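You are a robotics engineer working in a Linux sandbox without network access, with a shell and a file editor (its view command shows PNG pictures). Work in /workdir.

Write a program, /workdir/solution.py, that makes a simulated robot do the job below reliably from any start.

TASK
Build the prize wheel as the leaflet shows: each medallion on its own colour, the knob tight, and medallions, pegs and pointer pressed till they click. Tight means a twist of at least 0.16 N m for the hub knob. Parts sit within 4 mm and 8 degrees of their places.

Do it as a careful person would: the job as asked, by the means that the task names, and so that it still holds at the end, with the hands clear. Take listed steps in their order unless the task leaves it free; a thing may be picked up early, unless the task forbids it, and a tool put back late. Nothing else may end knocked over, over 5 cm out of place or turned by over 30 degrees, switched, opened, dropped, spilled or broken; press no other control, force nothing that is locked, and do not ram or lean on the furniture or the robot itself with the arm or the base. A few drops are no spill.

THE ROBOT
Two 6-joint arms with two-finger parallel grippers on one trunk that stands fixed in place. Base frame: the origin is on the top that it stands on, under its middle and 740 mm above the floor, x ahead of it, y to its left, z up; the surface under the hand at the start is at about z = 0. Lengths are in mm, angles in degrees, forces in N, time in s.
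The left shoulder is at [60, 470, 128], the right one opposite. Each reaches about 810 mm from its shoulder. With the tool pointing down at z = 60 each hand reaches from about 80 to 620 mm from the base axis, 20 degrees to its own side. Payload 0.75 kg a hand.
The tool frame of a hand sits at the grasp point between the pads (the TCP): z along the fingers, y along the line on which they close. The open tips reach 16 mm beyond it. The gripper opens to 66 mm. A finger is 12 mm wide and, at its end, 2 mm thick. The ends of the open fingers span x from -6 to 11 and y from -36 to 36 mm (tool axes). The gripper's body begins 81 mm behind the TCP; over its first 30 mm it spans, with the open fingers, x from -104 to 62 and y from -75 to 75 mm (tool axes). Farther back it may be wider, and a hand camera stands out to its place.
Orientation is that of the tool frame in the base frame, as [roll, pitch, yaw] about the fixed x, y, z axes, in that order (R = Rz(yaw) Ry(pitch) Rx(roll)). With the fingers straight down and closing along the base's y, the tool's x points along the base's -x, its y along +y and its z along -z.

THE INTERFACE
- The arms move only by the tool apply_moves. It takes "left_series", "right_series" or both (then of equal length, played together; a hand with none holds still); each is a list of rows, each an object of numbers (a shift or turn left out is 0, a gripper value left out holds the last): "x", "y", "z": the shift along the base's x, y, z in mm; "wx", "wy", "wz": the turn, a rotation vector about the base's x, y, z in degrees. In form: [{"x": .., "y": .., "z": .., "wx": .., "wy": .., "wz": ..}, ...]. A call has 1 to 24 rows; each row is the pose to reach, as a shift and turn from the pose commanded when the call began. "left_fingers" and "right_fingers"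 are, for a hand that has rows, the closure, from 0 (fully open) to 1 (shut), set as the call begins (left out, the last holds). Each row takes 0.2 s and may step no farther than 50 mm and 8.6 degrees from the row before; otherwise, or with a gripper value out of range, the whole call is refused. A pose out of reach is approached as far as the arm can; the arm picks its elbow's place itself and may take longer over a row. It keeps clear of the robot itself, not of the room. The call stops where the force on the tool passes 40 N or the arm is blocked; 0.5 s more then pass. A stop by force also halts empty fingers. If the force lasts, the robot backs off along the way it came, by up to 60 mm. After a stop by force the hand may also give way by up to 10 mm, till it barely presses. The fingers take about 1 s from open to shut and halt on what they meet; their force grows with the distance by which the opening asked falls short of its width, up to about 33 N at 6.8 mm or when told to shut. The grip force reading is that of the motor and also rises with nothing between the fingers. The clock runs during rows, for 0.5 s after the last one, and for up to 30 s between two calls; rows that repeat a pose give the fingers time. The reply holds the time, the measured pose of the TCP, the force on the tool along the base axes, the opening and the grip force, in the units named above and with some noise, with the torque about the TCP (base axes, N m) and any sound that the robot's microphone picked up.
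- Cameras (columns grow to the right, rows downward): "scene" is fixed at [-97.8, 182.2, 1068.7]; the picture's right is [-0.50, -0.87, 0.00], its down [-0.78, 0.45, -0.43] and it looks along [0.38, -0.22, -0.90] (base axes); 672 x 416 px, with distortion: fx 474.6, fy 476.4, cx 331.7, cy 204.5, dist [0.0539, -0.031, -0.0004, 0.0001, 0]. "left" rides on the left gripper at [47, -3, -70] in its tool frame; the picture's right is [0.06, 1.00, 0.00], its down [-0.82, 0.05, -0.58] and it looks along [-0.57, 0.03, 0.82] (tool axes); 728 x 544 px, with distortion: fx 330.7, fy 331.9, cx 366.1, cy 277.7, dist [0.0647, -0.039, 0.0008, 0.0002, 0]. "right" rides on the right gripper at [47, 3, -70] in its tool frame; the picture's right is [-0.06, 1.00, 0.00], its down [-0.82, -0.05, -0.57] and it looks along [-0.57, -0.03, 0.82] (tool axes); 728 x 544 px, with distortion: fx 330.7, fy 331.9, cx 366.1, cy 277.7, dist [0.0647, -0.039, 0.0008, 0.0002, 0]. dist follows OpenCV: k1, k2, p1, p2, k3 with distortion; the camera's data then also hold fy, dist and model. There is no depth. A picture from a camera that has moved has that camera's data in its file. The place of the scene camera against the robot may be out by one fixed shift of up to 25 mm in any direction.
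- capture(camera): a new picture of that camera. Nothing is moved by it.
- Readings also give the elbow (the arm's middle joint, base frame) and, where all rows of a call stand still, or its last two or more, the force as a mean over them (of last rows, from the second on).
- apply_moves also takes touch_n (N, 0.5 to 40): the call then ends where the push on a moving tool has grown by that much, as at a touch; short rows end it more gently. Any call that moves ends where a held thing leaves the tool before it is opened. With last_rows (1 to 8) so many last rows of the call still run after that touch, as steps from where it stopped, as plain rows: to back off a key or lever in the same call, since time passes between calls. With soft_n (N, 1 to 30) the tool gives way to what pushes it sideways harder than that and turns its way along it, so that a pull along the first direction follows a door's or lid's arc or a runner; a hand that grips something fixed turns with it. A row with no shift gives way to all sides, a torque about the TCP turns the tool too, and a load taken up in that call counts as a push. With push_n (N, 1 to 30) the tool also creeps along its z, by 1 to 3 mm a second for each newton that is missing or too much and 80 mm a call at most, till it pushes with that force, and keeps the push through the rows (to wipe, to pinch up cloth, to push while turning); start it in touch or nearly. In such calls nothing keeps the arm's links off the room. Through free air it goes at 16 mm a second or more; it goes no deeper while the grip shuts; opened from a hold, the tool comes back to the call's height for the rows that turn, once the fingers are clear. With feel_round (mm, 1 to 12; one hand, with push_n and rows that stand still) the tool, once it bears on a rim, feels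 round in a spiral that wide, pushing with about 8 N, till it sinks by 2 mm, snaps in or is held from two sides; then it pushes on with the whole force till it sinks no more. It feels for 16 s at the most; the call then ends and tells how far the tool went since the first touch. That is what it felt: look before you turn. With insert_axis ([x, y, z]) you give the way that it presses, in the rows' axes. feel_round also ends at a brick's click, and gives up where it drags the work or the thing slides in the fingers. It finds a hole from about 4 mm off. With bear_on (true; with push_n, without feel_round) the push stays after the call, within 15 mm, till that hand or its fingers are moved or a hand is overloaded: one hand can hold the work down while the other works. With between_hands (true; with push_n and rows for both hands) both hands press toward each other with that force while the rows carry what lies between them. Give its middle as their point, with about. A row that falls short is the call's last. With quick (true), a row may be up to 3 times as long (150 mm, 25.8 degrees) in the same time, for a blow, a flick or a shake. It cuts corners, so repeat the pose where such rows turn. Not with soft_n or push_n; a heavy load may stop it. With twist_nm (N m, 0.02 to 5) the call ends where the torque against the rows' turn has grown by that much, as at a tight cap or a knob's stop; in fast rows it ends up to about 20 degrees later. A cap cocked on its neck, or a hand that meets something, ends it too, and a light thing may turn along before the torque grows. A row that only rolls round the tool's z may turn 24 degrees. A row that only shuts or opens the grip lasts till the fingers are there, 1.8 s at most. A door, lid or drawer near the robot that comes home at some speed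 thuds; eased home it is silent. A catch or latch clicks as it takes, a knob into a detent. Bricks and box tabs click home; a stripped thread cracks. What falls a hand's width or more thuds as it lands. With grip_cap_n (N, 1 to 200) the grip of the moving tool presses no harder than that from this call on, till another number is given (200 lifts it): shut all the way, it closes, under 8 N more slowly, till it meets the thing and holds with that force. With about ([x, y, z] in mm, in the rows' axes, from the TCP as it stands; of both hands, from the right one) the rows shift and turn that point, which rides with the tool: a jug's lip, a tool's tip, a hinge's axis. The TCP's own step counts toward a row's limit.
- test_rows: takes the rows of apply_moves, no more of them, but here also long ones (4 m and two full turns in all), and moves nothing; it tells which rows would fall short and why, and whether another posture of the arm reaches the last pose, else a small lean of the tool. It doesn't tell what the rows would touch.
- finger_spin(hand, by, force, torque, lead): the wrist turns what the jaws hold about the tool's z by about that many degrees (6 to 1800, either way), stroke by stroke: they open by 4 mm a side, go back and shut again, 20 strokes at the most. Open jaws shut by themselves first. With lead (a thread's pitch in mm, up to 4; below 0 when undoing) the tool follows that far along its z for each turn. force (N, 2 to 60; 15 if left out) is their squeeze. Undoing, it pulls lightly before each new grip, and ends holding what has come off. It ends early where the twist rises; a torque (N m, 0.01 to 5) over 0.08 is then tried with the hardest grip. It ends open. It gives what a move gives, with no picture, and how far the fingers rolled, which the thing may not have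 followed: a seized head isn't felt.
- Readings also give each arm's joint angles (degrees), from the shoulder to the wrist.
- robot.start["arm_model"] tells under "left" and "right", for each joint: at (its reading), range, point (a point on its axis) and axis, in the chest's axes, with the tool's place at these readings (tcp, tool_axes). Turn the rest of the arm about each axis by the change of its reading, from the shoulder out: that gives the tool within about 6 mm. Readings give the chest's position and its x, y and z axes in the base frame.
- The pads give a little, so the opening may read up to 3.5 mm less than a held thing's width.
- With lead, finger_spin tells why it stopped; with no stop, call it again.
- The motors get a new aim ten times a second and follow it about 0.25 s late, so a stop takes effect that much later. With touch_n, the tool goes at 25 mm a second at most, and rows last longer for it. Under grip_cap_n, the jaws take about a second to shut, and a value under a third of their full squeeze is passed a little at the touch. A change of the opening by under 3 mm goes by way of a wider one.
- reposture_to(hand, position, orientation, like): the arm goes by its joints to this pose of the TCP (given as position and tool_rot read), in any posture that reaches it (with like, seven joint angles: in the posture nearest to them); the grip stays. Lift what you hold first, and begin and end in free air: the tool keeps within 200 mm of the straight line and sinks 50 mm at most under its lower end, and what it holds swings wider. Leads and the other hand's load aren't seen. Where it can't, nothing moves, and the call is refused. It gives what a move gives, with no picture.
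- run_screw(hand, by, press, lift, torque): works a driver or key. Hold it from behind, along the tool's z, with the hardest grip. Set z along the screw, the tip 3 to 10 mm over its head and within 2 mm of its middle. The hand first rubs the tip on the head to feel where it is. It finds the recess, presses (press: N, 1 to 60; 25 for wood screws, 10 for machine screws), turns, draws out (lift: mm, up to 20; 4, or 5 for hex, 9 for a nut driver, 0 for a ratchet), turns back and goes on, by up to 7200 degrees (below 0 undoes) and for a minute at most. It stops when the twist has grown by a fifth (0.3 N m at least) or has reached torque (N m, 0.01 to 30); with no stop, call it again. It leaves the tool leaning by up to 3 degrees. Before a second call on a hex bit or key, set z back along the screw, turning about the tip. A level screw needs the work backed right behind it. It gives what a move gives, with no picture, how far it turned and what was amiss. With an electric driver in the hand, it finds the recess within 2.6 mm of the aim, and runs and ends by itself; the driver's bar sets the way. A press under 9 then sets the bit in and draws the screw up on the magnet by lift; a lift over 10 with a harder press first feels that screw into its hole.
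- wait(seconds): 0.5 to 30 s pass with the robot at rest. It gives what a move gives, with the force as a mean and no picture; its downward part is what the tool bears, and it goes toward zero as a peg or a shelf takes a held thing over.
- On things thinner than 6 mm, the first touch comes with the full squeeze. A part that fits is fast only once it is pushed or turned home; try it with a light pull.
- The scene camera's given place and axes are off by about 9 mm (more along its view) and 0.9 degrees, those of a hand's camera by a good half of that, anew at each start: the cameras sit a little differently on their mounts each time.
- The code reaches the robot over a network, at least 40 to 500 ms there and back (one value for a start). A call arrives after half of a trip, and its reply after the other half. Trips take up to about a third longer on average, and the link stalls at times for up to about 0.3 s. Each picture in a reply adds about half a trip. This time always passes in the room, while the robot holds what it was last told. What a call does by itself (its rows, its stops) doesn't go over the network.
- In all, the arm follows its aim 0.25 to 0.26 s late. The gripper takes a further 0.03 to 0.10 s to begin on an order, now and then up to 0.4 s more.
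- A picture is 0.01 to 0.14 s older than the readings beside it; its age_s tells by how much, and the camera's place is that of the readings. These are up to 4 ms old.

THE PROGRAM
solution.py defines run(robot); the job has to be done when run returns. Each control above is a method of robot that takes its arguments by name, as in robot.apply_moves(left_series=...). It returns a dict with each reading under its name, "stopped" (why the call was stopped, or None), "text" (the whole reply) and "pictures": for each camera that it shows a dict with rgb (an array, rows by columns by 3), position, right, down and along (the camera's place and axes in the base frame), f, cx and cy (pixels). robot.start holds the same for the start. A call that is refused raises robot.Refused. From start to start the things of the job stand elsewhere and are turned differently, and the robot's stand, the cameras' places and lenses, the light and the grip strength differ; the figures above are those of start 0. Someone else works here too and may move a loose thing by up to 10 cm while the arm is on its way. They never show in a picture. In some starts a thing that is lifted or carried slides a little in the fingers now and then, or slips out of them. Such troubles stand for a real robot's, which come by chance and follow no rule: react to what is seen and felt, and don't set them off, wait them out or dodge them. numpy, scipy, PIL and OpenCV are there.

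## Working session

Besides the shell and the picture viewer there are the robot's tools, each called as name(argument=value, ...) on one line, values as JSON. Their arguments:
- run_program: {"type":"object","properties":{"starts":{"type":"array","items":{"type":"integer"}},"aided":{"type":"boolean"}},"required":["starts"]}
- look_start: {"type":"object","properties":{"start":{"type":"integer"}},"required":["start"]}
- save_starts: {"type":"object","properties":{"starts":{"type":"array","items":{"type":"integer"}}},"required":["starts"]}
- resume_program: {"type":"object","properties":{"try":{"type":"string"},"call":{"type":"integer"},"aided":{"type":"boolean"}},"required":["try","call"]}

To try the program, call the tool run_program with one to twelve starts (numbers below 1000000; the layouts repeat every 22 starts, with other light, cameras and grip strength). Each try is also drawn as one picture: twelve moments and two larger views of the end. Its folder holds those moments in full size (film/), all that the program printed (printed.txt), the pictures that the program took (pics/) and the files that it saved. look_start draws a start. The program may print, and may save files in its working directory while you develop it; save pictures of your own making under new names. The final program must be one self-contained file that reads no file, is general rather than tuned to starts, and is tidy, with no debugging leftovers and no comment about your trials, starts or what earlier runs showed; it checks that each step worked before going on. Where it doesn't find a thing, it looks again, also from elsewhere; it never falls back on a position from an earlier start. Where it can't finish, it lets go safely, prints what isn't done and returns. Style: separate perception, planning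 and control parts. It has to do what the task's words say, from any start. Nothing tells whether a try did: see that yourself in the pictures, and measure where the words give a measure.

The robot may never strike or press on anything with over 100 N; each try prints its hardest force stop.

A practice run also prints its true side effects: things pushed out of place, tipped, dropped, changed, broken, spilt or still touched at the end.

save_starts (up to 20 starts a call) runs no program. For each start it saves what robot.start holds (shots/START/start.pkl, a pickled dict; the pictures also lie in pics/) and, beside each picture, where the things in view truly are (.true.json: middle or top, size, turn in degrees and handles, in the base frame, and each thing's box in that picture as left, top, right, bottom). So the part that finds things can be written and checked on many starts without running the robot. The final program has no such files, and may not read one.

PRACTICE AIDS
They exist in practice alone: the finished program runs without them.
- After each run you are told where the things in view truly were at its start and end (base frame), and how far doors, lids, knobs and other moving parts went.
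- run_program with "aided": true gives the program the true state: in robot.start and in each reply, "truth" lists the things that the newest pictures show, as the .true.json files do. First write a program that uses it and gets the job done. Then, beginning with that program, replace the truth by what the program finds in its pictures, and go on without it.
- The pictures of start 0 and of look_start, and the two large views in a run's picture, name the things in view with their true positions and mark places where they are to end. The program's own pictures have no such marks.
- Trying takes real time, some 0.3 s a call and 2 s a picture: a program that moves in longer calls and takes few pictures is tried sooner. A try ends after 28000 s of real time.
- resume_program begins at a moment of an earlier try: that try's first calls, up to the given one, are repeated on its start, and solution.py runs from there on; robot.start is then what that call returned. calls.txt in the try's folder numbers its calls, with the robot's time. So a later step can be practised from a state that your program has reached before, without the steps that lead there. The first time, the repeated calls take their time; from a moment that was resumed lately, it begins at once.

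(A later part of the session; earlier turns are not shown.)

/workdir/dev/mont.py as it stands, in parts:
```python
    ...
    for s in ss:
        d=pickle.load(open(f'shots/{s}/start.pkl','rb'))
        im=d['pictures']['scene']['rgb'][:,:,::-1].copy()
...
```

run_program(starts=[0], aided=true)

```text
start 0: the program ran to its end; ended at 47 s after 37 calls; force stops 0; side effects: none; picture: runs/003_start0/film.png
truly, at the start (base frame, mm): wheel base middle [358.0, 40.0, 45.0], turned -90.0 degrees; nylon bearing middle [386.0, -299.0, 10.0], turned 112.0 degrees; prize wheel middle [373.0, 316.0, 20.0], turned -60.0 degrees; long spacer middle [495.0, 57.0, 29.0], turned -103.0 degrees; red medallion middle [165.0, -375.0, 11.0], turned -103.0 degrees; yellow medallion middle [366.0, -188.0, 15.0], turned -4.0 degrees; green medallion middle [407.0, -472.0, 11.0], turned 142.0 degrees; blue medallion middle [275.0, -468.0, 11.0], turned 102.0 degrees; white medallion middle [347.0, -471.0, 11.0], turned -126.0 degrees; hub knob middle [156.0, -165.0, 9.0], turned -68.0 degrees; black medallion middle [190.0, -267.0, 11.0], turned 89.0 degrees; brass peg middle [500.0, 141.0, 15.0], turned -75.0 degrees; brass peg middle [189.0, -424.0, 15.0], turned -10.0 degrees; brass peg middle [152.0, -117.0, 15.0], turned 141.0 degrees; brass peg middle [448.0, -316.0, 19.0], turned 136.0 degrees; brass peg middle [516.0, -355.0, 15.0], turned -59.0 degrees
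truly, at the end (base frame, mm): wheel base middle [358.0, 40.0, 45.0], turned -90.0 degrees; nylon bearing middle [386.0, -299.0, 10.0], turned 112.0 degrees; prize wheel middle [373.0, 316.0, 20.0], turned -60.0 degrees; long spacer middle [495.0, 57.0, 29.0], turned -103.0 degrees; yellow medallion middle [366.0, -188.0, 15.0], turned -4.0 degrees; green medallion middle [407.0, -472.0, 11.0], turned 142.0 degrees; blue medallion middle [275.0, -468.0, 11.0], turned 102.0 degrees; white medallion middle [347.0, -471.0, 11.0], turned -126.0 degrees; hub knob middle [156.0, -165.0, 9.0], turned -68.0 degrees; black medallion middle [190.0, -267.0, 11.0], turned 89.0 degrees; brass peg middle [500.0, 141.0, 15.0], turned -75.0 degrees; brass peg middle [152.0, -117.0, 15.0], turned 141.0 degrees; brass peg middle [448.0, -316.0, 19.0], turned 136.0 degrees; brass peg middle [516.0, -355.0, 15.0], turned -59.0 degrees; brass peg middle [332.0, -425.0, 15.0], turned 98.0 degrees; red pointer middle [509.0, -274.0, 10.0], turned 30.0 degrees
600586
right t 45.2 dt 0.6 cmd [ 160. -205.  100.] err [ -2.5  -6.1 -57.1] [37.3 -5.7  0. ] f [ 1.3 -1.7 -2.3] open 65.9 None []
right t 46.7 dt 0.6 cmd [ 190. -277.   55.] err [ -6.2  19.3 -37.3] [ 37.5 -19.8   4.9] f [-12.2   7.6  21.3] open 63.8 None []
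pic dt 0.8859200477600098
[{'name': 'wheel base', 'centre': [358.0, 40.0, 45.0], 'size': [250.0, 210.0, 91.0], 'yaw': -90.0, 'tilt': 0, 'foot_top_z': [0.0, 91.0]}, {'name': 'nylon bearing', 'centre': [386.0, -299.0, 10.0], 'size': [54.0, 54.0, 12.0], 'yaw': 112.0, 'tilt': 0, 'foot_top_z': [4.0, 16.0]}, {'name': 'prize wheel', 'centre': [373.0, 316.0, 20.0], 'size': [184.0, 184.0, 32.0], 'yaw': -60.0, 'tilt': 0, 'foot_top_z': [4.0, 36.0]}, {'name': 'long spacer', 'centre': [495.0, 57.0, 29.0], 'size': [18.0, 18.0, 58.0], 'yaw': -103.0, 'tilt': 0, 'foot_top_z': [0.0, 58.0]}, {'name': 'red medallion', 'centre': [165.0, -375.0, 11.0], 'size': [27.0, 27.0, 21.0], 'yaw': -103.0, 'tilt': 0, 'foot_top_z': [0.0, 21.0]}, {'name': 'yellow medallion', 'centre': [366.0, -188.0, 15.0], 'size': [27.0, 27.0, 21.0], 'yaw': -4.0, 'tilt': 0, 'foot_top_z': [4.0, 25.0]}, {'name': 'green medallion', 'centre': [407.0, -472.0, 11.0], 'size': [27.0, 27.0, 21.0], 'yaw': 142.0, 'tilt': 0, 'foot_top_z': [0.0, 21.0]}, {'name': 'blue medallion', 'centre': [275.0, -468.0, 11.0], 'size': [27.0, 27.0, 21.0], 'yaw': 102.0, 'tilt': 0, 'foot_top_z': [0.0, 21.0]}, {'name': 'white medallion', 'centre': [347.0, -471.0, 11.0], 'size': [27.0, 27.0, 21.0], 'yaw': -126.0, 'tilt': 0, 'foot_top_z': [0.0, 21.0]}, {'name': 'hub knob', 'centre': [156.0, -165.0, 9.0], 'size': [32.0, 32.0, 18.0], 'yaw': -68.0, 'tilt': 0, 'foot_top_z': [0.0, 18.0]}, {'name': 'black medallion', 'centre': [190.0, -267.0, 11.0], 'size': [27.0, 27.0, 21.0], 'yaw': 89.0, 'tilt': 0, 'foot_top_z': [0.0, 21.0]}, {'name': 'brass peg', 'centre': [500.0, 141.0, 15.0], 'size': [12.0, 12.0, 30.0], 'yaw': -75.0, 'tilt': 0, 'foot_top_z': [0.0, 30.0]}, {'name': 'brass peg', 'centre': [189.0, -424.0, 15.0], 'size': [12.0, 12.0, 30.0], 'yaw': -10.0, 'tilt':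 0, 'foot_top_z': [0.0, 30.0]}, {'name': 'brass peg', 'centre': [152.0, -117.0, 15.0], 'size': [12.0, 12.0, 30.0], 'yaw': 141.0, 'tilt': 0, 'foot_top_z': [0.0, 30.0]}, {'name': 'brass peg', 'centre': [448.0, -316.0, 19.0], 'size': [12.0, 12.0, 30.0], 'yaw': 136.0, 'tilt': 0, 'foot_top_z': [4.0, 34.0]}, {'name': 'brass peg', 'centre': [516.0, -355.0, 15.0], 'size': [12.0, 12.0, 30.0], 'yaw': -59.0, 'tilt': 0, 'foot_top_z': [0.0, 30.0]}]
```

```bash
cd /workdir; ls runs/003_start0 runs/003_start0/*/; cut -c1-400 runs/003_start0/printed.txt; head -20 runs/003_start0/calls.txt | cut -c1-300
```

```text
runs/003_start0:
calls.txt
film
film.png
pics
printed.txt
solution.py

runs/003_start0/film/:
00_0s.png
01_6s.png
02_6s.png
03_13s.png
04_20s.png
05_26s.png
06_26s.png
07_31s.png
08_36s.png
09_43s.png
10_43s.png
11_47s.png

runs/003_start0/pics/:
000_left.json
000_left.png
000_right.json
000_right.png
000_scene.json
000_scene.png
002_left.json
002_left.png
004_left.json
004_left.png
007_left.json
007_left.png
010_left.json
010_left.png
013_left.json
013_left.png
015_left.json
015_left.png
017_left.json
017_left.png
020_left.json
020_left.png
024_right.json
024_right.png
026_right.json
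026_right.png
030_right.json
030_right.png
032_right.json
032_right.png
035_right.json
035_right.png
038_right.json
038_right.png
041_right.json
041_right.png
044_right.json
044_right.png
['Refused', 'start']
left t 1.8 dt 0.7 cmd [373. 316. 120.] err [0.2 1.7 4.7] [ 0.1 -0.6 -0.4] f [ 2.3 -0.9  3.8] open 65.9 None []
clock: 1.8
left_position: [373.2, 317.7, 124.7]
left_tool_rot: [179.9, 0.6, 179.6]
left_wrist_force: [2.3, -0.9, 3.8]
left_torque: [-0.04, 0.07, -0.09]
left_opening: 65.9
left_grip_force: 0.0
left_joint angles: [26.2, 1.0, 0.0, 109.0, -0.4, 69.6, 25.8]
left_elbow: [118.0, 441.0, 427.0]
right_position: [275.6, -359.4, 254.6]
right_tool_rot: [-179.5, -0.8, -179.9]
right_wrist_force: [-1.1, -1.3, -1.8]
right_torque: [0.11, -0.06, 0.0]
right_opening: 65.9
right_grip_force: 0.0
right_joint angles: [27.2, -21.3, 0.0, 106.5, 0.0, 95.8, 27.0]
right_elbow: [11.8, -493.8, 429.0]
left joints allow a turn about the tool's z of: [200.0, -140.0]
chest position: [-0.1, -0.1, 127.9]
chest axes: [[1.0, 0.0, 0.0], [0.0, 1.0, 0.0], [0.0, 0.0, 1.0]]
dict_keys(['stopped', 'text', 'clock', 'left_position', 'left_tool_rot', 'left_wrist_force', 'left_torque', 'left_opening', 'left_grip_force', 'left_joint angles', 'left_elbow', 'right_position', 'right_tool_rot', 'right_wrist_force', 'right_torque', 'right_opening', 'right_grip_force', 'right_joint angles', 'right_elbow', "left joints allow a turn about the tool's z of", 'chest position', 'chest 
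pic dt 0.8674910068511963
taken
dict_keys(['stopped', 'text', 'taken', 'truth', 'pictures'])
left t 3.9 dt 0.7 cmd [330. 316. 110.] err [-3.6  2.1  0.3] [ 0.7 -0.5  0. ] f [-8.8  2.5 -1.7] open 65.9 None []
pic dt 0.8864006996154785
left t 6.2 dt 0.7 cmd [373. 316.  60.] err [-1.3  1.5 -1.8] [0.6 0.6 0.2] f [ 9.4 -4.9 -1.8] open 65.9 None []
pic dt 0.9004857540130615
left t 8.5 dt 0.9 cmd [330. 316. 250.] err [ 0.6  2.  -6. ] [1.  0.7 0.1] f [-0.6  2.1 -4.1] open 65.9 None []
left t 10.6 dt 0.8 cmd [450. 130. 250.] err [-3.   3.3 -6.7] [ 1.   0.5 -0. ] f [-8.3  9.9 -5.9] open 65.9 None []
pic dt 0.7608680725097656
left t 12.6 dt 0.6 cmd [450. -40. 250.] err [ 0.  83.6 -6.6] [ 1.1 -0.1  0.1] f [-6.6  9.1 -4. ] open 65.9 None []
pic dt 0.8335046768188477
left t 14.5 dt 0.7 cmd [470. -40. 170.] err [-1.5 84.1 -2.5] [ 0.8 -0.5  0. ] f [-5.8  5.4 -1. ] open 65.9 None []
pic dt 0.9728755950927734
left t 17.0 dt 0.8 cmd [470. 130. 170.] err [ 0.  83.3 -9.4] [1.  0.5 0.2] f [10.6 -7.8  1.9] open 65.9 None []
pic dt 0.7694356441497803
left t 19.8 dt 0.9 cmd [320.  40. 130.] err [-0.3 86.6  0. ] [ 0.1 -0.3  0.4] f [-0.8 -0.2  2.3] open 65.9 None []
pic dt 0.9776139259338379
left t 23.1 dt 1.1 cmd [330. 400. 250.] err [-1.9 83.5 -3.8] [-0.1  0.6  0.3] f [-1.4  0.6 -6. ] open 65.9 None []
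right t 25.8 dt 1.0 cmd [358. -40. 130.] err [-1.9 -4.1 -5.9] [-0.6  0.8 -0.5] f [ -8.2 -12.1  -3.4] open 65.9 None []
pic dt 0.9559800624847412
right t 28.1 dt 0.8 cmd [ 330. -120.   90.] err [-1.9  1.1 -7.3] [-0.7  1.   1. ] f [ 5.   7.4 -3.6] open 65.9 None []
pic dt 0.7977092266082764
right t 30.9 dt 1.0 cmd [ 330. -200.  130.] err [-4.4 -1.4 -2.6] [0.2 0.1 0.7] f [-6.7 -7.2 -1.7] open 65.9 None []
right t 32.6 dt 0.9 cmd [ 386. -299.   60.] err [-0.6  0.4  2.1] [ 0.6 -0.3 -0.2] f [1.1 0.6 3.7] open 65.9 None []
pic dt 0.7916133403778076
right t 34.4 dt 0.6 cmd [ 448. -316.   60.] err [-5.5 -1.5 -3.5] [ 0.4  0.5 -0.1] f [-9.3 -3.1 -0.2] open 65.9 None []
pic dt 0.7609429359436035
right t 36.3 dt 0.7 cmd [ 470. -290.   60.] err [-1.2 -3.1 -8.9] [-0.2  1.6 -0.2] f [10.1  2.9 -2.5] open 65.9 None []
pic dt 0.932567834854126
right t 38.7 dt 0.8 cmd [ 300. -299.  120.] err [ 1.8 -1.5 -2. ] [0.3 0.1 0.1] f [6.6 4.1 0.5] open 65.9 None []
right t 40.9 dt 0.9 cmd [ 156. -175.   60.] err [-1.1 -7.1 -1.8] [-0.4  0.5 -0.5] f [-3.  -7.8  0.9] open 65.9 None []
pic dt 0.8216462135314941
right t 43.4 dt 0.9 cmd [ 160. -205.   45.] err [-1.7  0.2  1. ] [-0.   0.5  0.8] f [2.1 6.2 0.1] open 65.9 None []
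pic dt 0.9795827865600586
right t 45.2 dt 0.6 cmd [ 160. -205.  100.] err [ -2.5  -6.1 -57.1] [37.3 -5.7  0. ] f [ 1.3 -1.7 -2.3] open 65.9 None []
right t 46.7 dt 0.6 cmd [ 190. -277.   55.] err [ -6.2  19.3 -37.3] [ 37.5 -19.8   4.9] f [-12.2   7.6  21.3] open 63.8 None []
pic dt 0.8859200477600098
[{'name': 'wheel base', 'centre': [358.0, 40.0, 45.0], 'size': [250.0, 210.0, 91.0], 'yaw': -90.0, 'tilt': 0, 'foot_top_z': [0.0, 91.0]}, {'name': 'nylon bearing', 'centre': [386.0, -299.0, 10.0], 'size': [54.0, 54.0, 12.0], 'yaw': 112.0, 'tilt': 0, 'foot_top_z': [4.0, 16.0]}, {'name': 'prize wheel', 'centre': [373.0, 316.0, 20.0], 'size': [184.0, 184.0, 32.0], 'yaw': -60.0, 'tilt': 0, 'foot_top_z
1 1.8 s apply_moves
2 2.1 s capture
3 3.9 s apply_moves
4 4.3 s capture
5 6.2 s apply_moves
6 6.5 s capture
7 8.5 s apply_moves
8 10.6 s apply_moves
9 10.9 s capture
10 12.6 s apply_moves
11 12.9 s capture
12 14.5 s apply_moves
13 15.0 s capture
14 17.0 s apply_moves
15 17.4 s capture
16 19.8 s apply_moves
17 20.1 s capture
18 23.1 s apply_moves
19 25.8 s apply_moves
20 26.1 s capture
```

View /workdir/runs/003_start0/film.png

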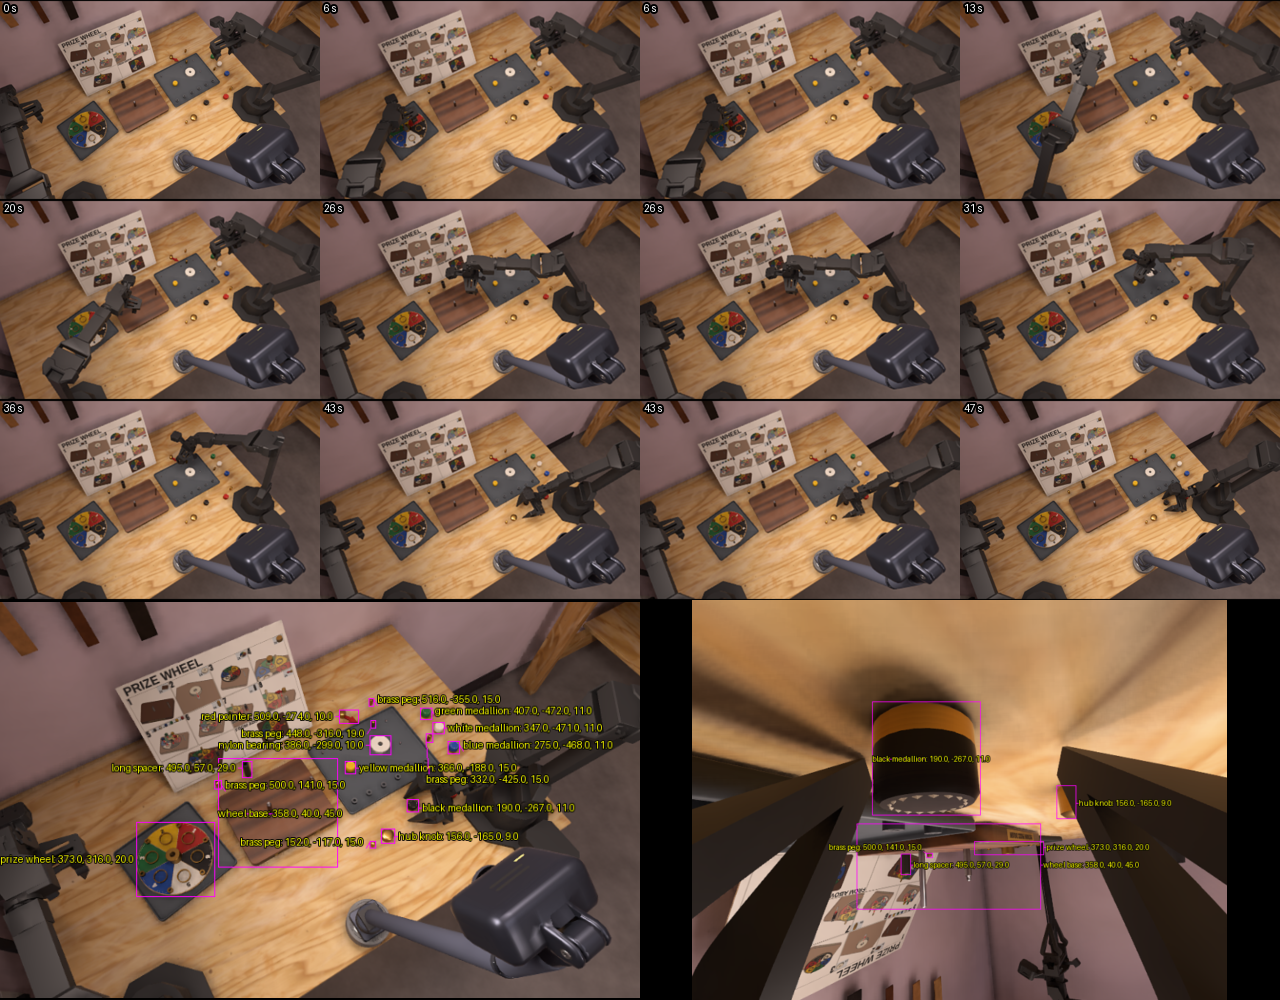

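```bash
cd /workdir; cat > dev/mo.py <<'E'
import sys,cv2,numpy as np,glob,os
# mo.py out cols scale rot files...
out,cols,sc,rot=sys.argv[1],int(sys.argv[2]),float(sys.argv[3]),int(sys.argv[4])
ims=[]
for f in sys.argv[5:]:
    crop=None
    if ':' in f: f,c=f.split(':'); crop=list(map(int,c.split(',')))
    im=cv2.imread(f)
    if crop: im=im[crop[1]:crop[3],crop[0]:crop[2]]
    if rot: im=im[::-1,::-1]
    im=cv2.resize(im,None,fx=sc,fy=sc,interpolation=cv2.INTER_CUBIC if sc>1 else cv2.INTER_AREA)
    cv2.putText(im,os.path.basename(f)[:-4],(4,14),0,0.45,(0,255,255),1)
    ims.append(im)
h=max(i.shape[0] for i in ims); w=max(i.shape[1] for i in ims)
ims=[cv2.copyMakeBorder(i,0,h-i.shape[0],0,w-i.shape[1],cv2.BORDER_CONSTANT) for i in ims]
while len(ims)%cols: ims.append(ims[0]*0)
cv2.imwrite(out,np.vstack([np.hstack(ims[i:i+cols]) for i in range(0,len(ims),cols)]))
E
P=runs/003_start0/pics; python3 dev/mo.py out/a.png 2 1.3 1 $P/010_left.png $P/013_left.png $P/015_left.png $P/017_left.png;  python3 dev/mo.py out/b.png 2 1 1 $P/002_left.png $P/004_left.png $P/007_left.png $P/020_left.png $P/024_right.png $P/026_right.png; python3 dev/mo.py out/c.png 2 1 1 $P/0{30,32,35,38,41,44}_right.png
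```

```text
(no output)
```

View /workdir/out/a.png

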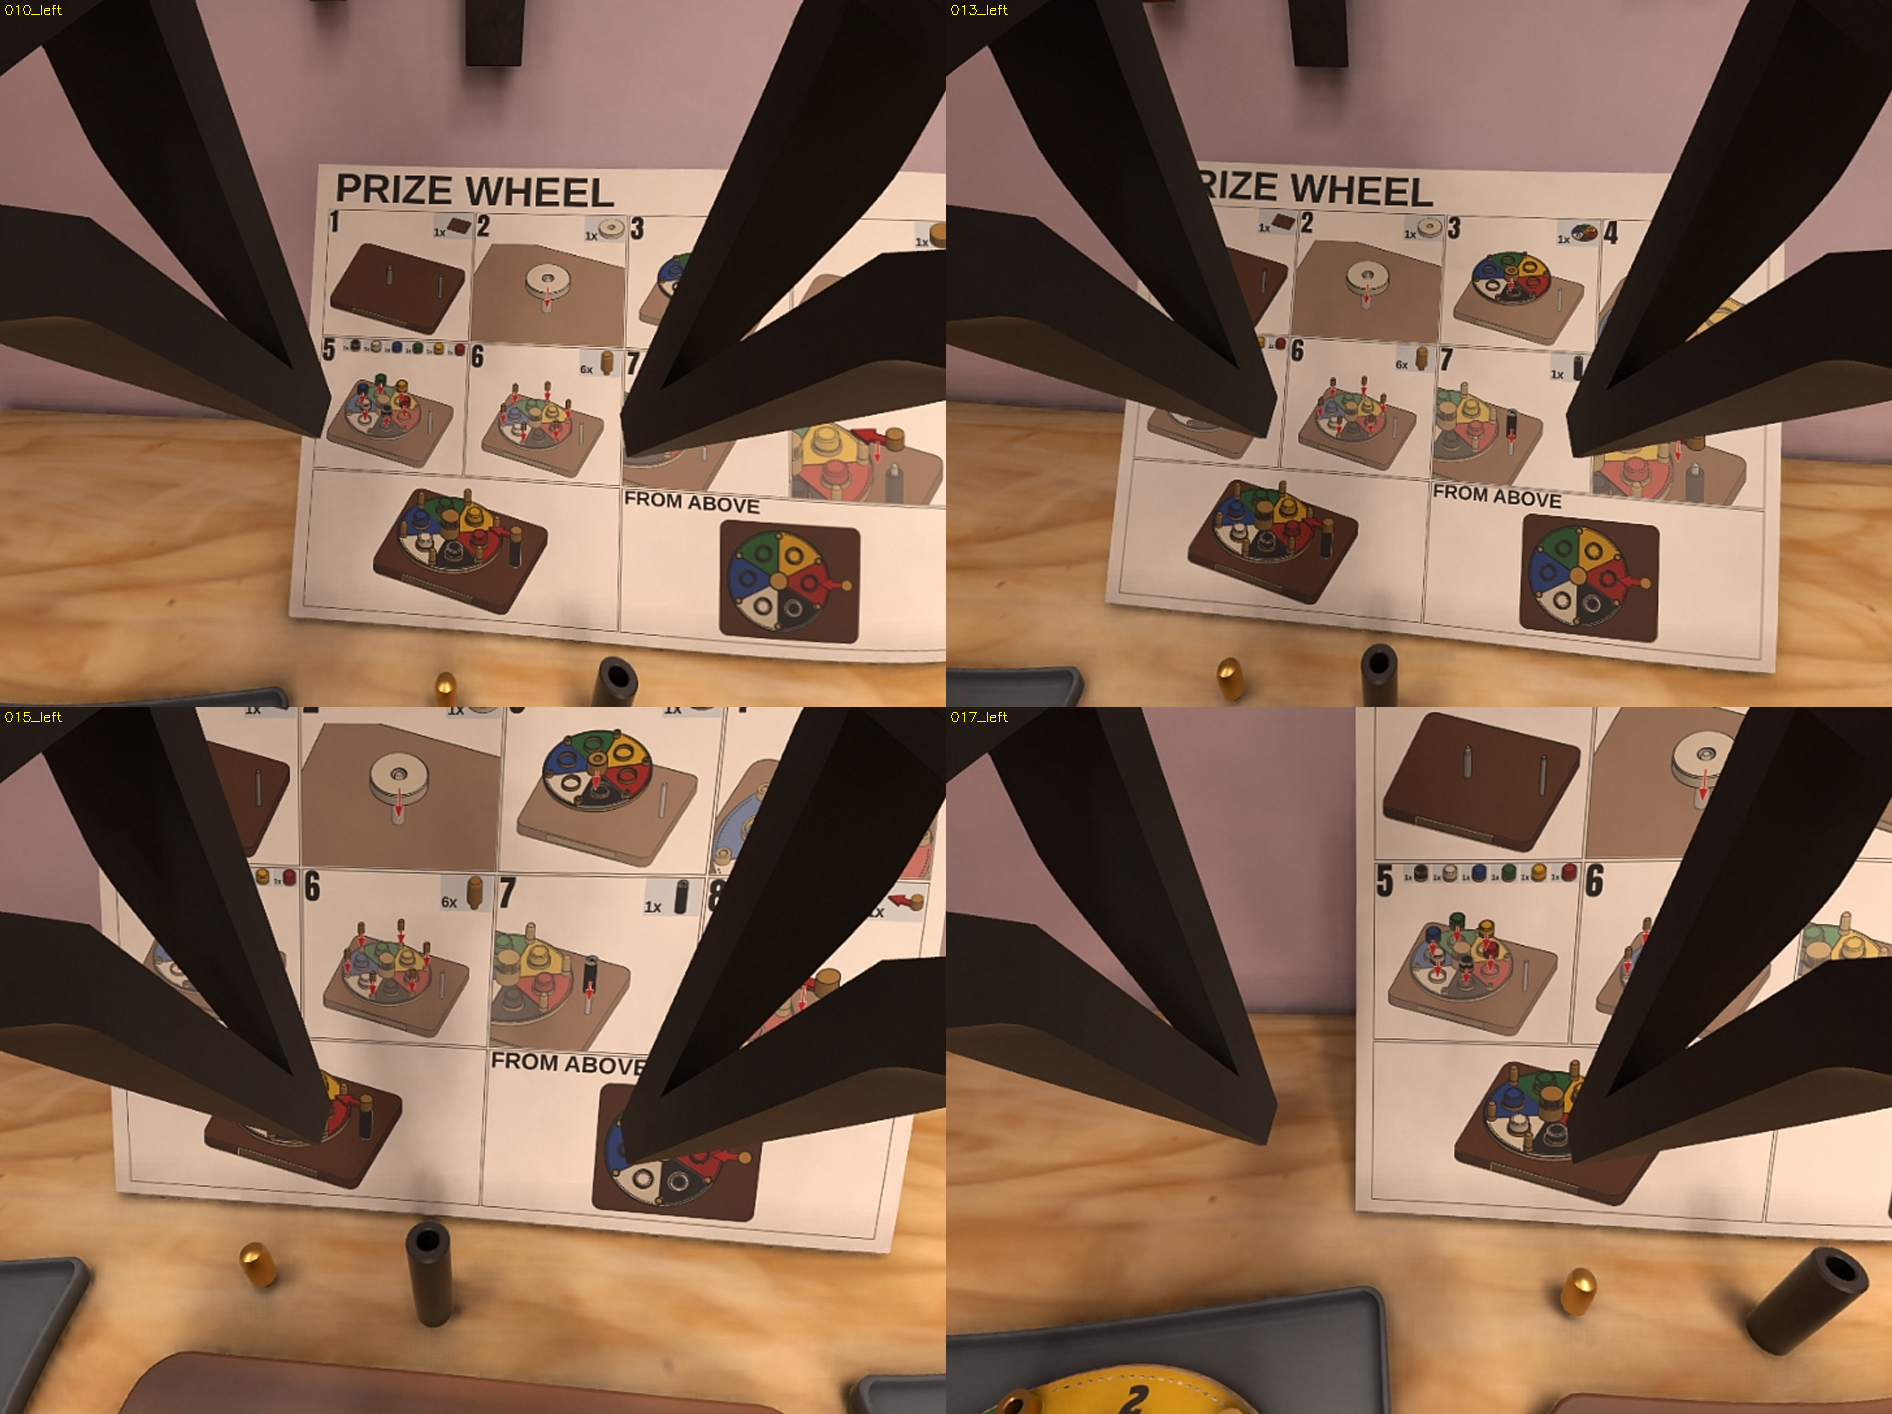

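View /workdir/out/b.png

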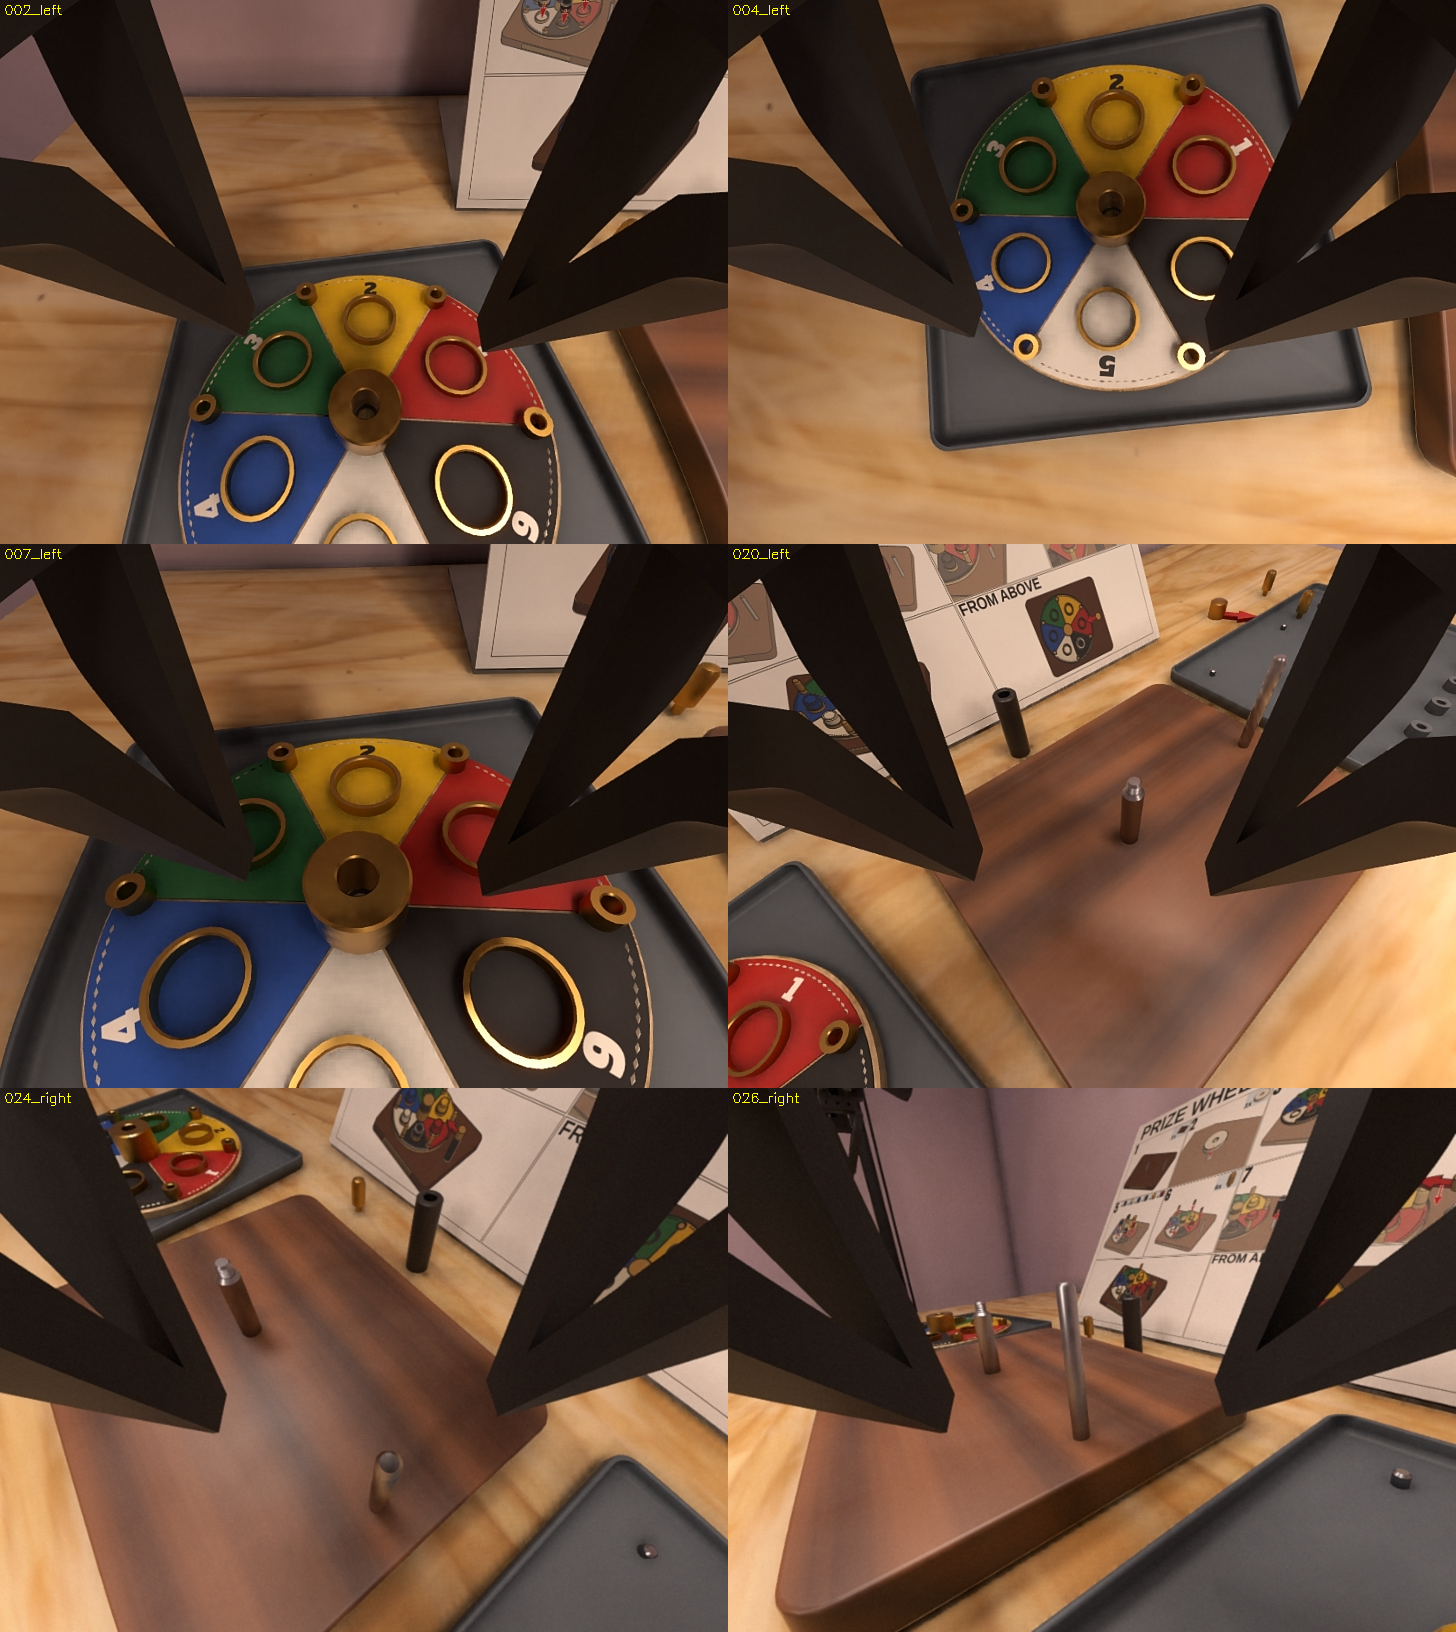

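View /workdir/out/c.png

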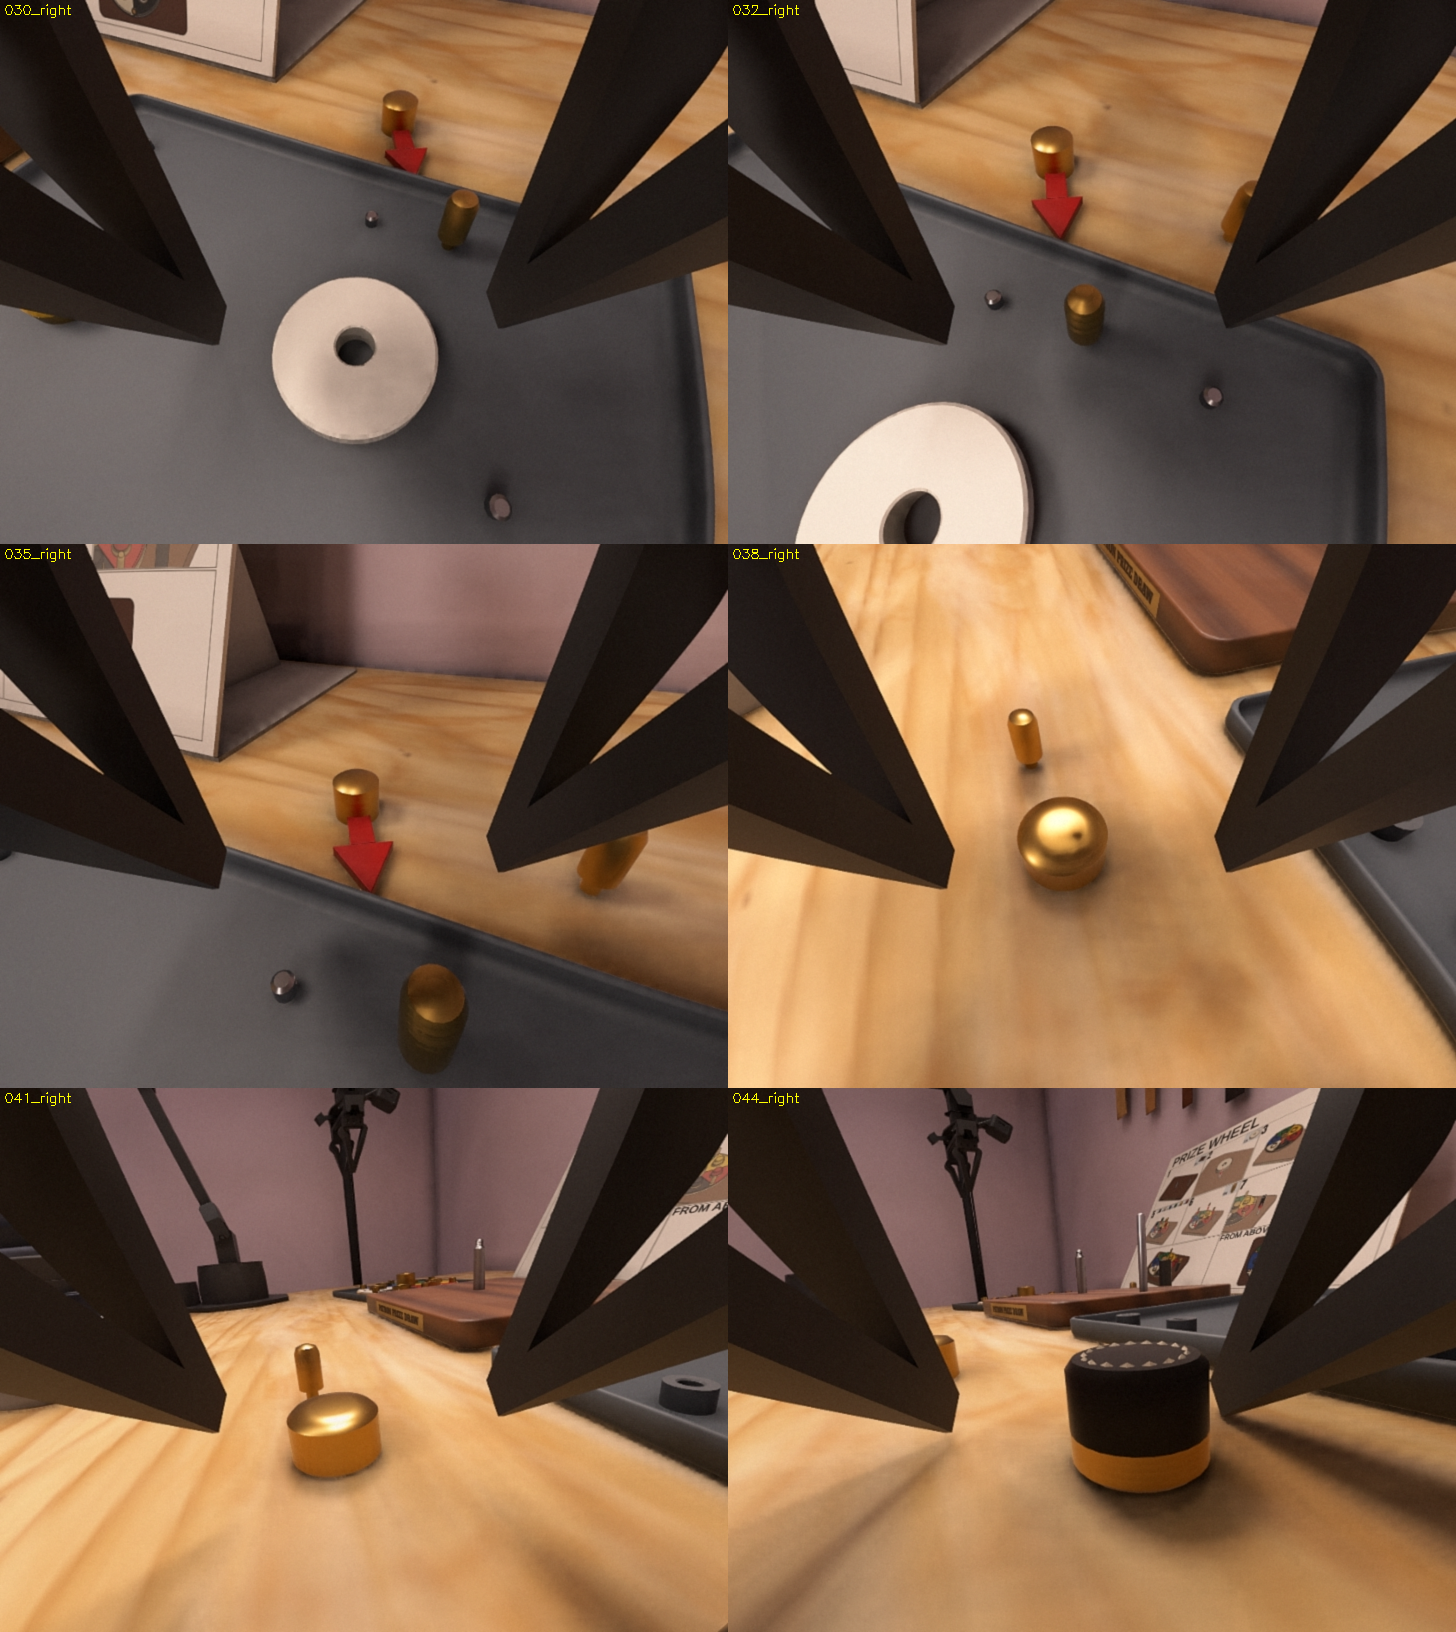

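```bash
cd /workdir; cat > dev/mont2.py <<'E'
import pickle,cv2,numpy as np,sys
ims=[]
for s in range(22):
    d=pickle.load(open(f'shots/{s}/start.pkl','rb'))
    p=d['pictures']['right']
    print(s,p['rgb'].shape,p['f'],p['fy'],p['cx'],p['cy'],p['dist'],p['model'], d['pictures']['left']['f'], d['pictures']['scene']['f'], d['left_opening'])
    im=p['rgb'][:400,:,::-1].copy()
    im=cv2.resize(im,None,fx=.5,fy=.5,interpolation=cv2.INTER_AREA)
    cv2.putText(im,str(s),(10,30),0,1,(0,255,255),2)
    ims.append(im)
while len(ims)<24: ims.append(ims[0]*0)
cv2.imwrite(f'out/a.png',np.vstack([np.hstack(ims[i:i+4]) for i in range(0,24,4)]))
E
python3 dev/mont2.py
```

```text
0 (544, 728, 3) 330.7 331.9 366.1 277.7 [ 0.0647 -0.039   0.0008  0.0002  0.    ] radial 330.7 474.6 65.9
1 (544, 728, 3) 330.7 331.9 366.1 277.7 [ 0.0647 -0.039   0.0008  0.0002  0.    ] radial 330.7 555.9 65.9
2 (544, 728, 3) 330.7 331.9 366.1 277.7 [ 0.0647 -0.039   0.0008  0.0002  0.    ] radial 330.7 555.9 65.9
3 (544, 728, 3) 330.7 331.9 366.1 277.7 [ 0.0647 -0.039   0.0008  0.0002  0.    ] radial 330.7 555.9 65.9
4 (544, 728, 3) 330.7 331.9 366.1 277.7 [ 0.0647 -0.039   0.0008  0.0002  0.    ] radial 330.7 492.9 66.0
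5 (544, 728, 3) 330.7 331.9 366.1 277.7 [ 0.0647 -0.039   0.0008  0.0002  0.    ] radial 330.7 555.9 65.9
6 (544, 728, 3) 330.7 331.9 366.1 277.7 [ 0.0647 -0.039   0.0008  0.0002  0.    ] radial 330.7 542.6 65.9
7 (544, 728, 3) 330.7 331.9 366.1 277.7 [ 0.0647 -0.039   0.0008  0.0002  0.    ] radial 330.7 555.9 65.9
8 (544, 728, 3) 330.7 331.9 366.1 277.7 [ 0.0647 -0.039   0.0008  0.0002  0.    ] radial 330.7 555.9 65.9
9 (544, 728, 3) 330.7 331.9 366.1 277.7 [ 0.0647 -0.039   0.0008  0.0002  0.    ] radial 330.7 555.9 66.0
10 (544, 728, 3) 330.7 331.9 366.1 277.7 [ 0.0647 -0.039   0.0008  0.0002  0.    ] radial 330.7 555.9 66.0
11 (544, 728, 3) 330.7 331.9 366.1 277.7 [ 0.0647 -0.039   0.0008  0.0002  0.    ] radial 330.7 499.7 66.0
12 (544, 728, 3) 330.7 331.9 366.1 277.7 [ 0.0647 -0.039   0.0008  0.0002  0.    ] radial 330.7 555.9 66.0
13 (544, 728, 3) 330.7 331.9 366.1 277.7 [ 0.0647 -0.039   0.0008  0.0002  0.    ] radial 330.7 523.3 65.9
14 (544, 728, 3) 330.7 331.9 366.1 277.7 [ 0.0647 -0.039   0.0008  0.0002  0.    ] radial 330.7 492.3 65.9
15 (544, 728, 3) 330.7 331.9 366.1 277.7 [ 0.0647 -0.039   0.0008  0.0002  0.    ] radial 330.7 509.7 65.9
16 (544, 728, 3) 330.7 331.9 366.1 277.7 [ 0.0647 -0.039   0.0008  0.0002  0.    ] radial 330.7 387.1 65.9
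17 (544, 728, 3) 330.7 331.9 366.1 277.7 [ 0.0647 -0.039   0.0008  0.0002  0.    ] radial 330.7 555.9 66.1
18 (544, 728, 3) 330.7 331.9 366.1 277.7 [ 0.0647 -0.039   0.0008  0.0002  0.    ] radial 330.7 554.3 65.9
19 (544, 728, 3) 330.7 331.9 366.1 277.7 [ 0.0647 -0.039   0.0008  0.0002  0.    ] radial 330.7 521.6 66.0
20 (544, 728, 3) 330.7 331.9 366.1 277.7 [ 0.0647 -0.039   0.0008  0.0002  0.    ] radial 330.7 555.9 65.9
21 (544, 728, 3) 330.7 331.9 366.1 277.7 [ 0.0647 -0.039   0.0008  0.0002  0.    ] radial 330.7 460.5 66.0
```

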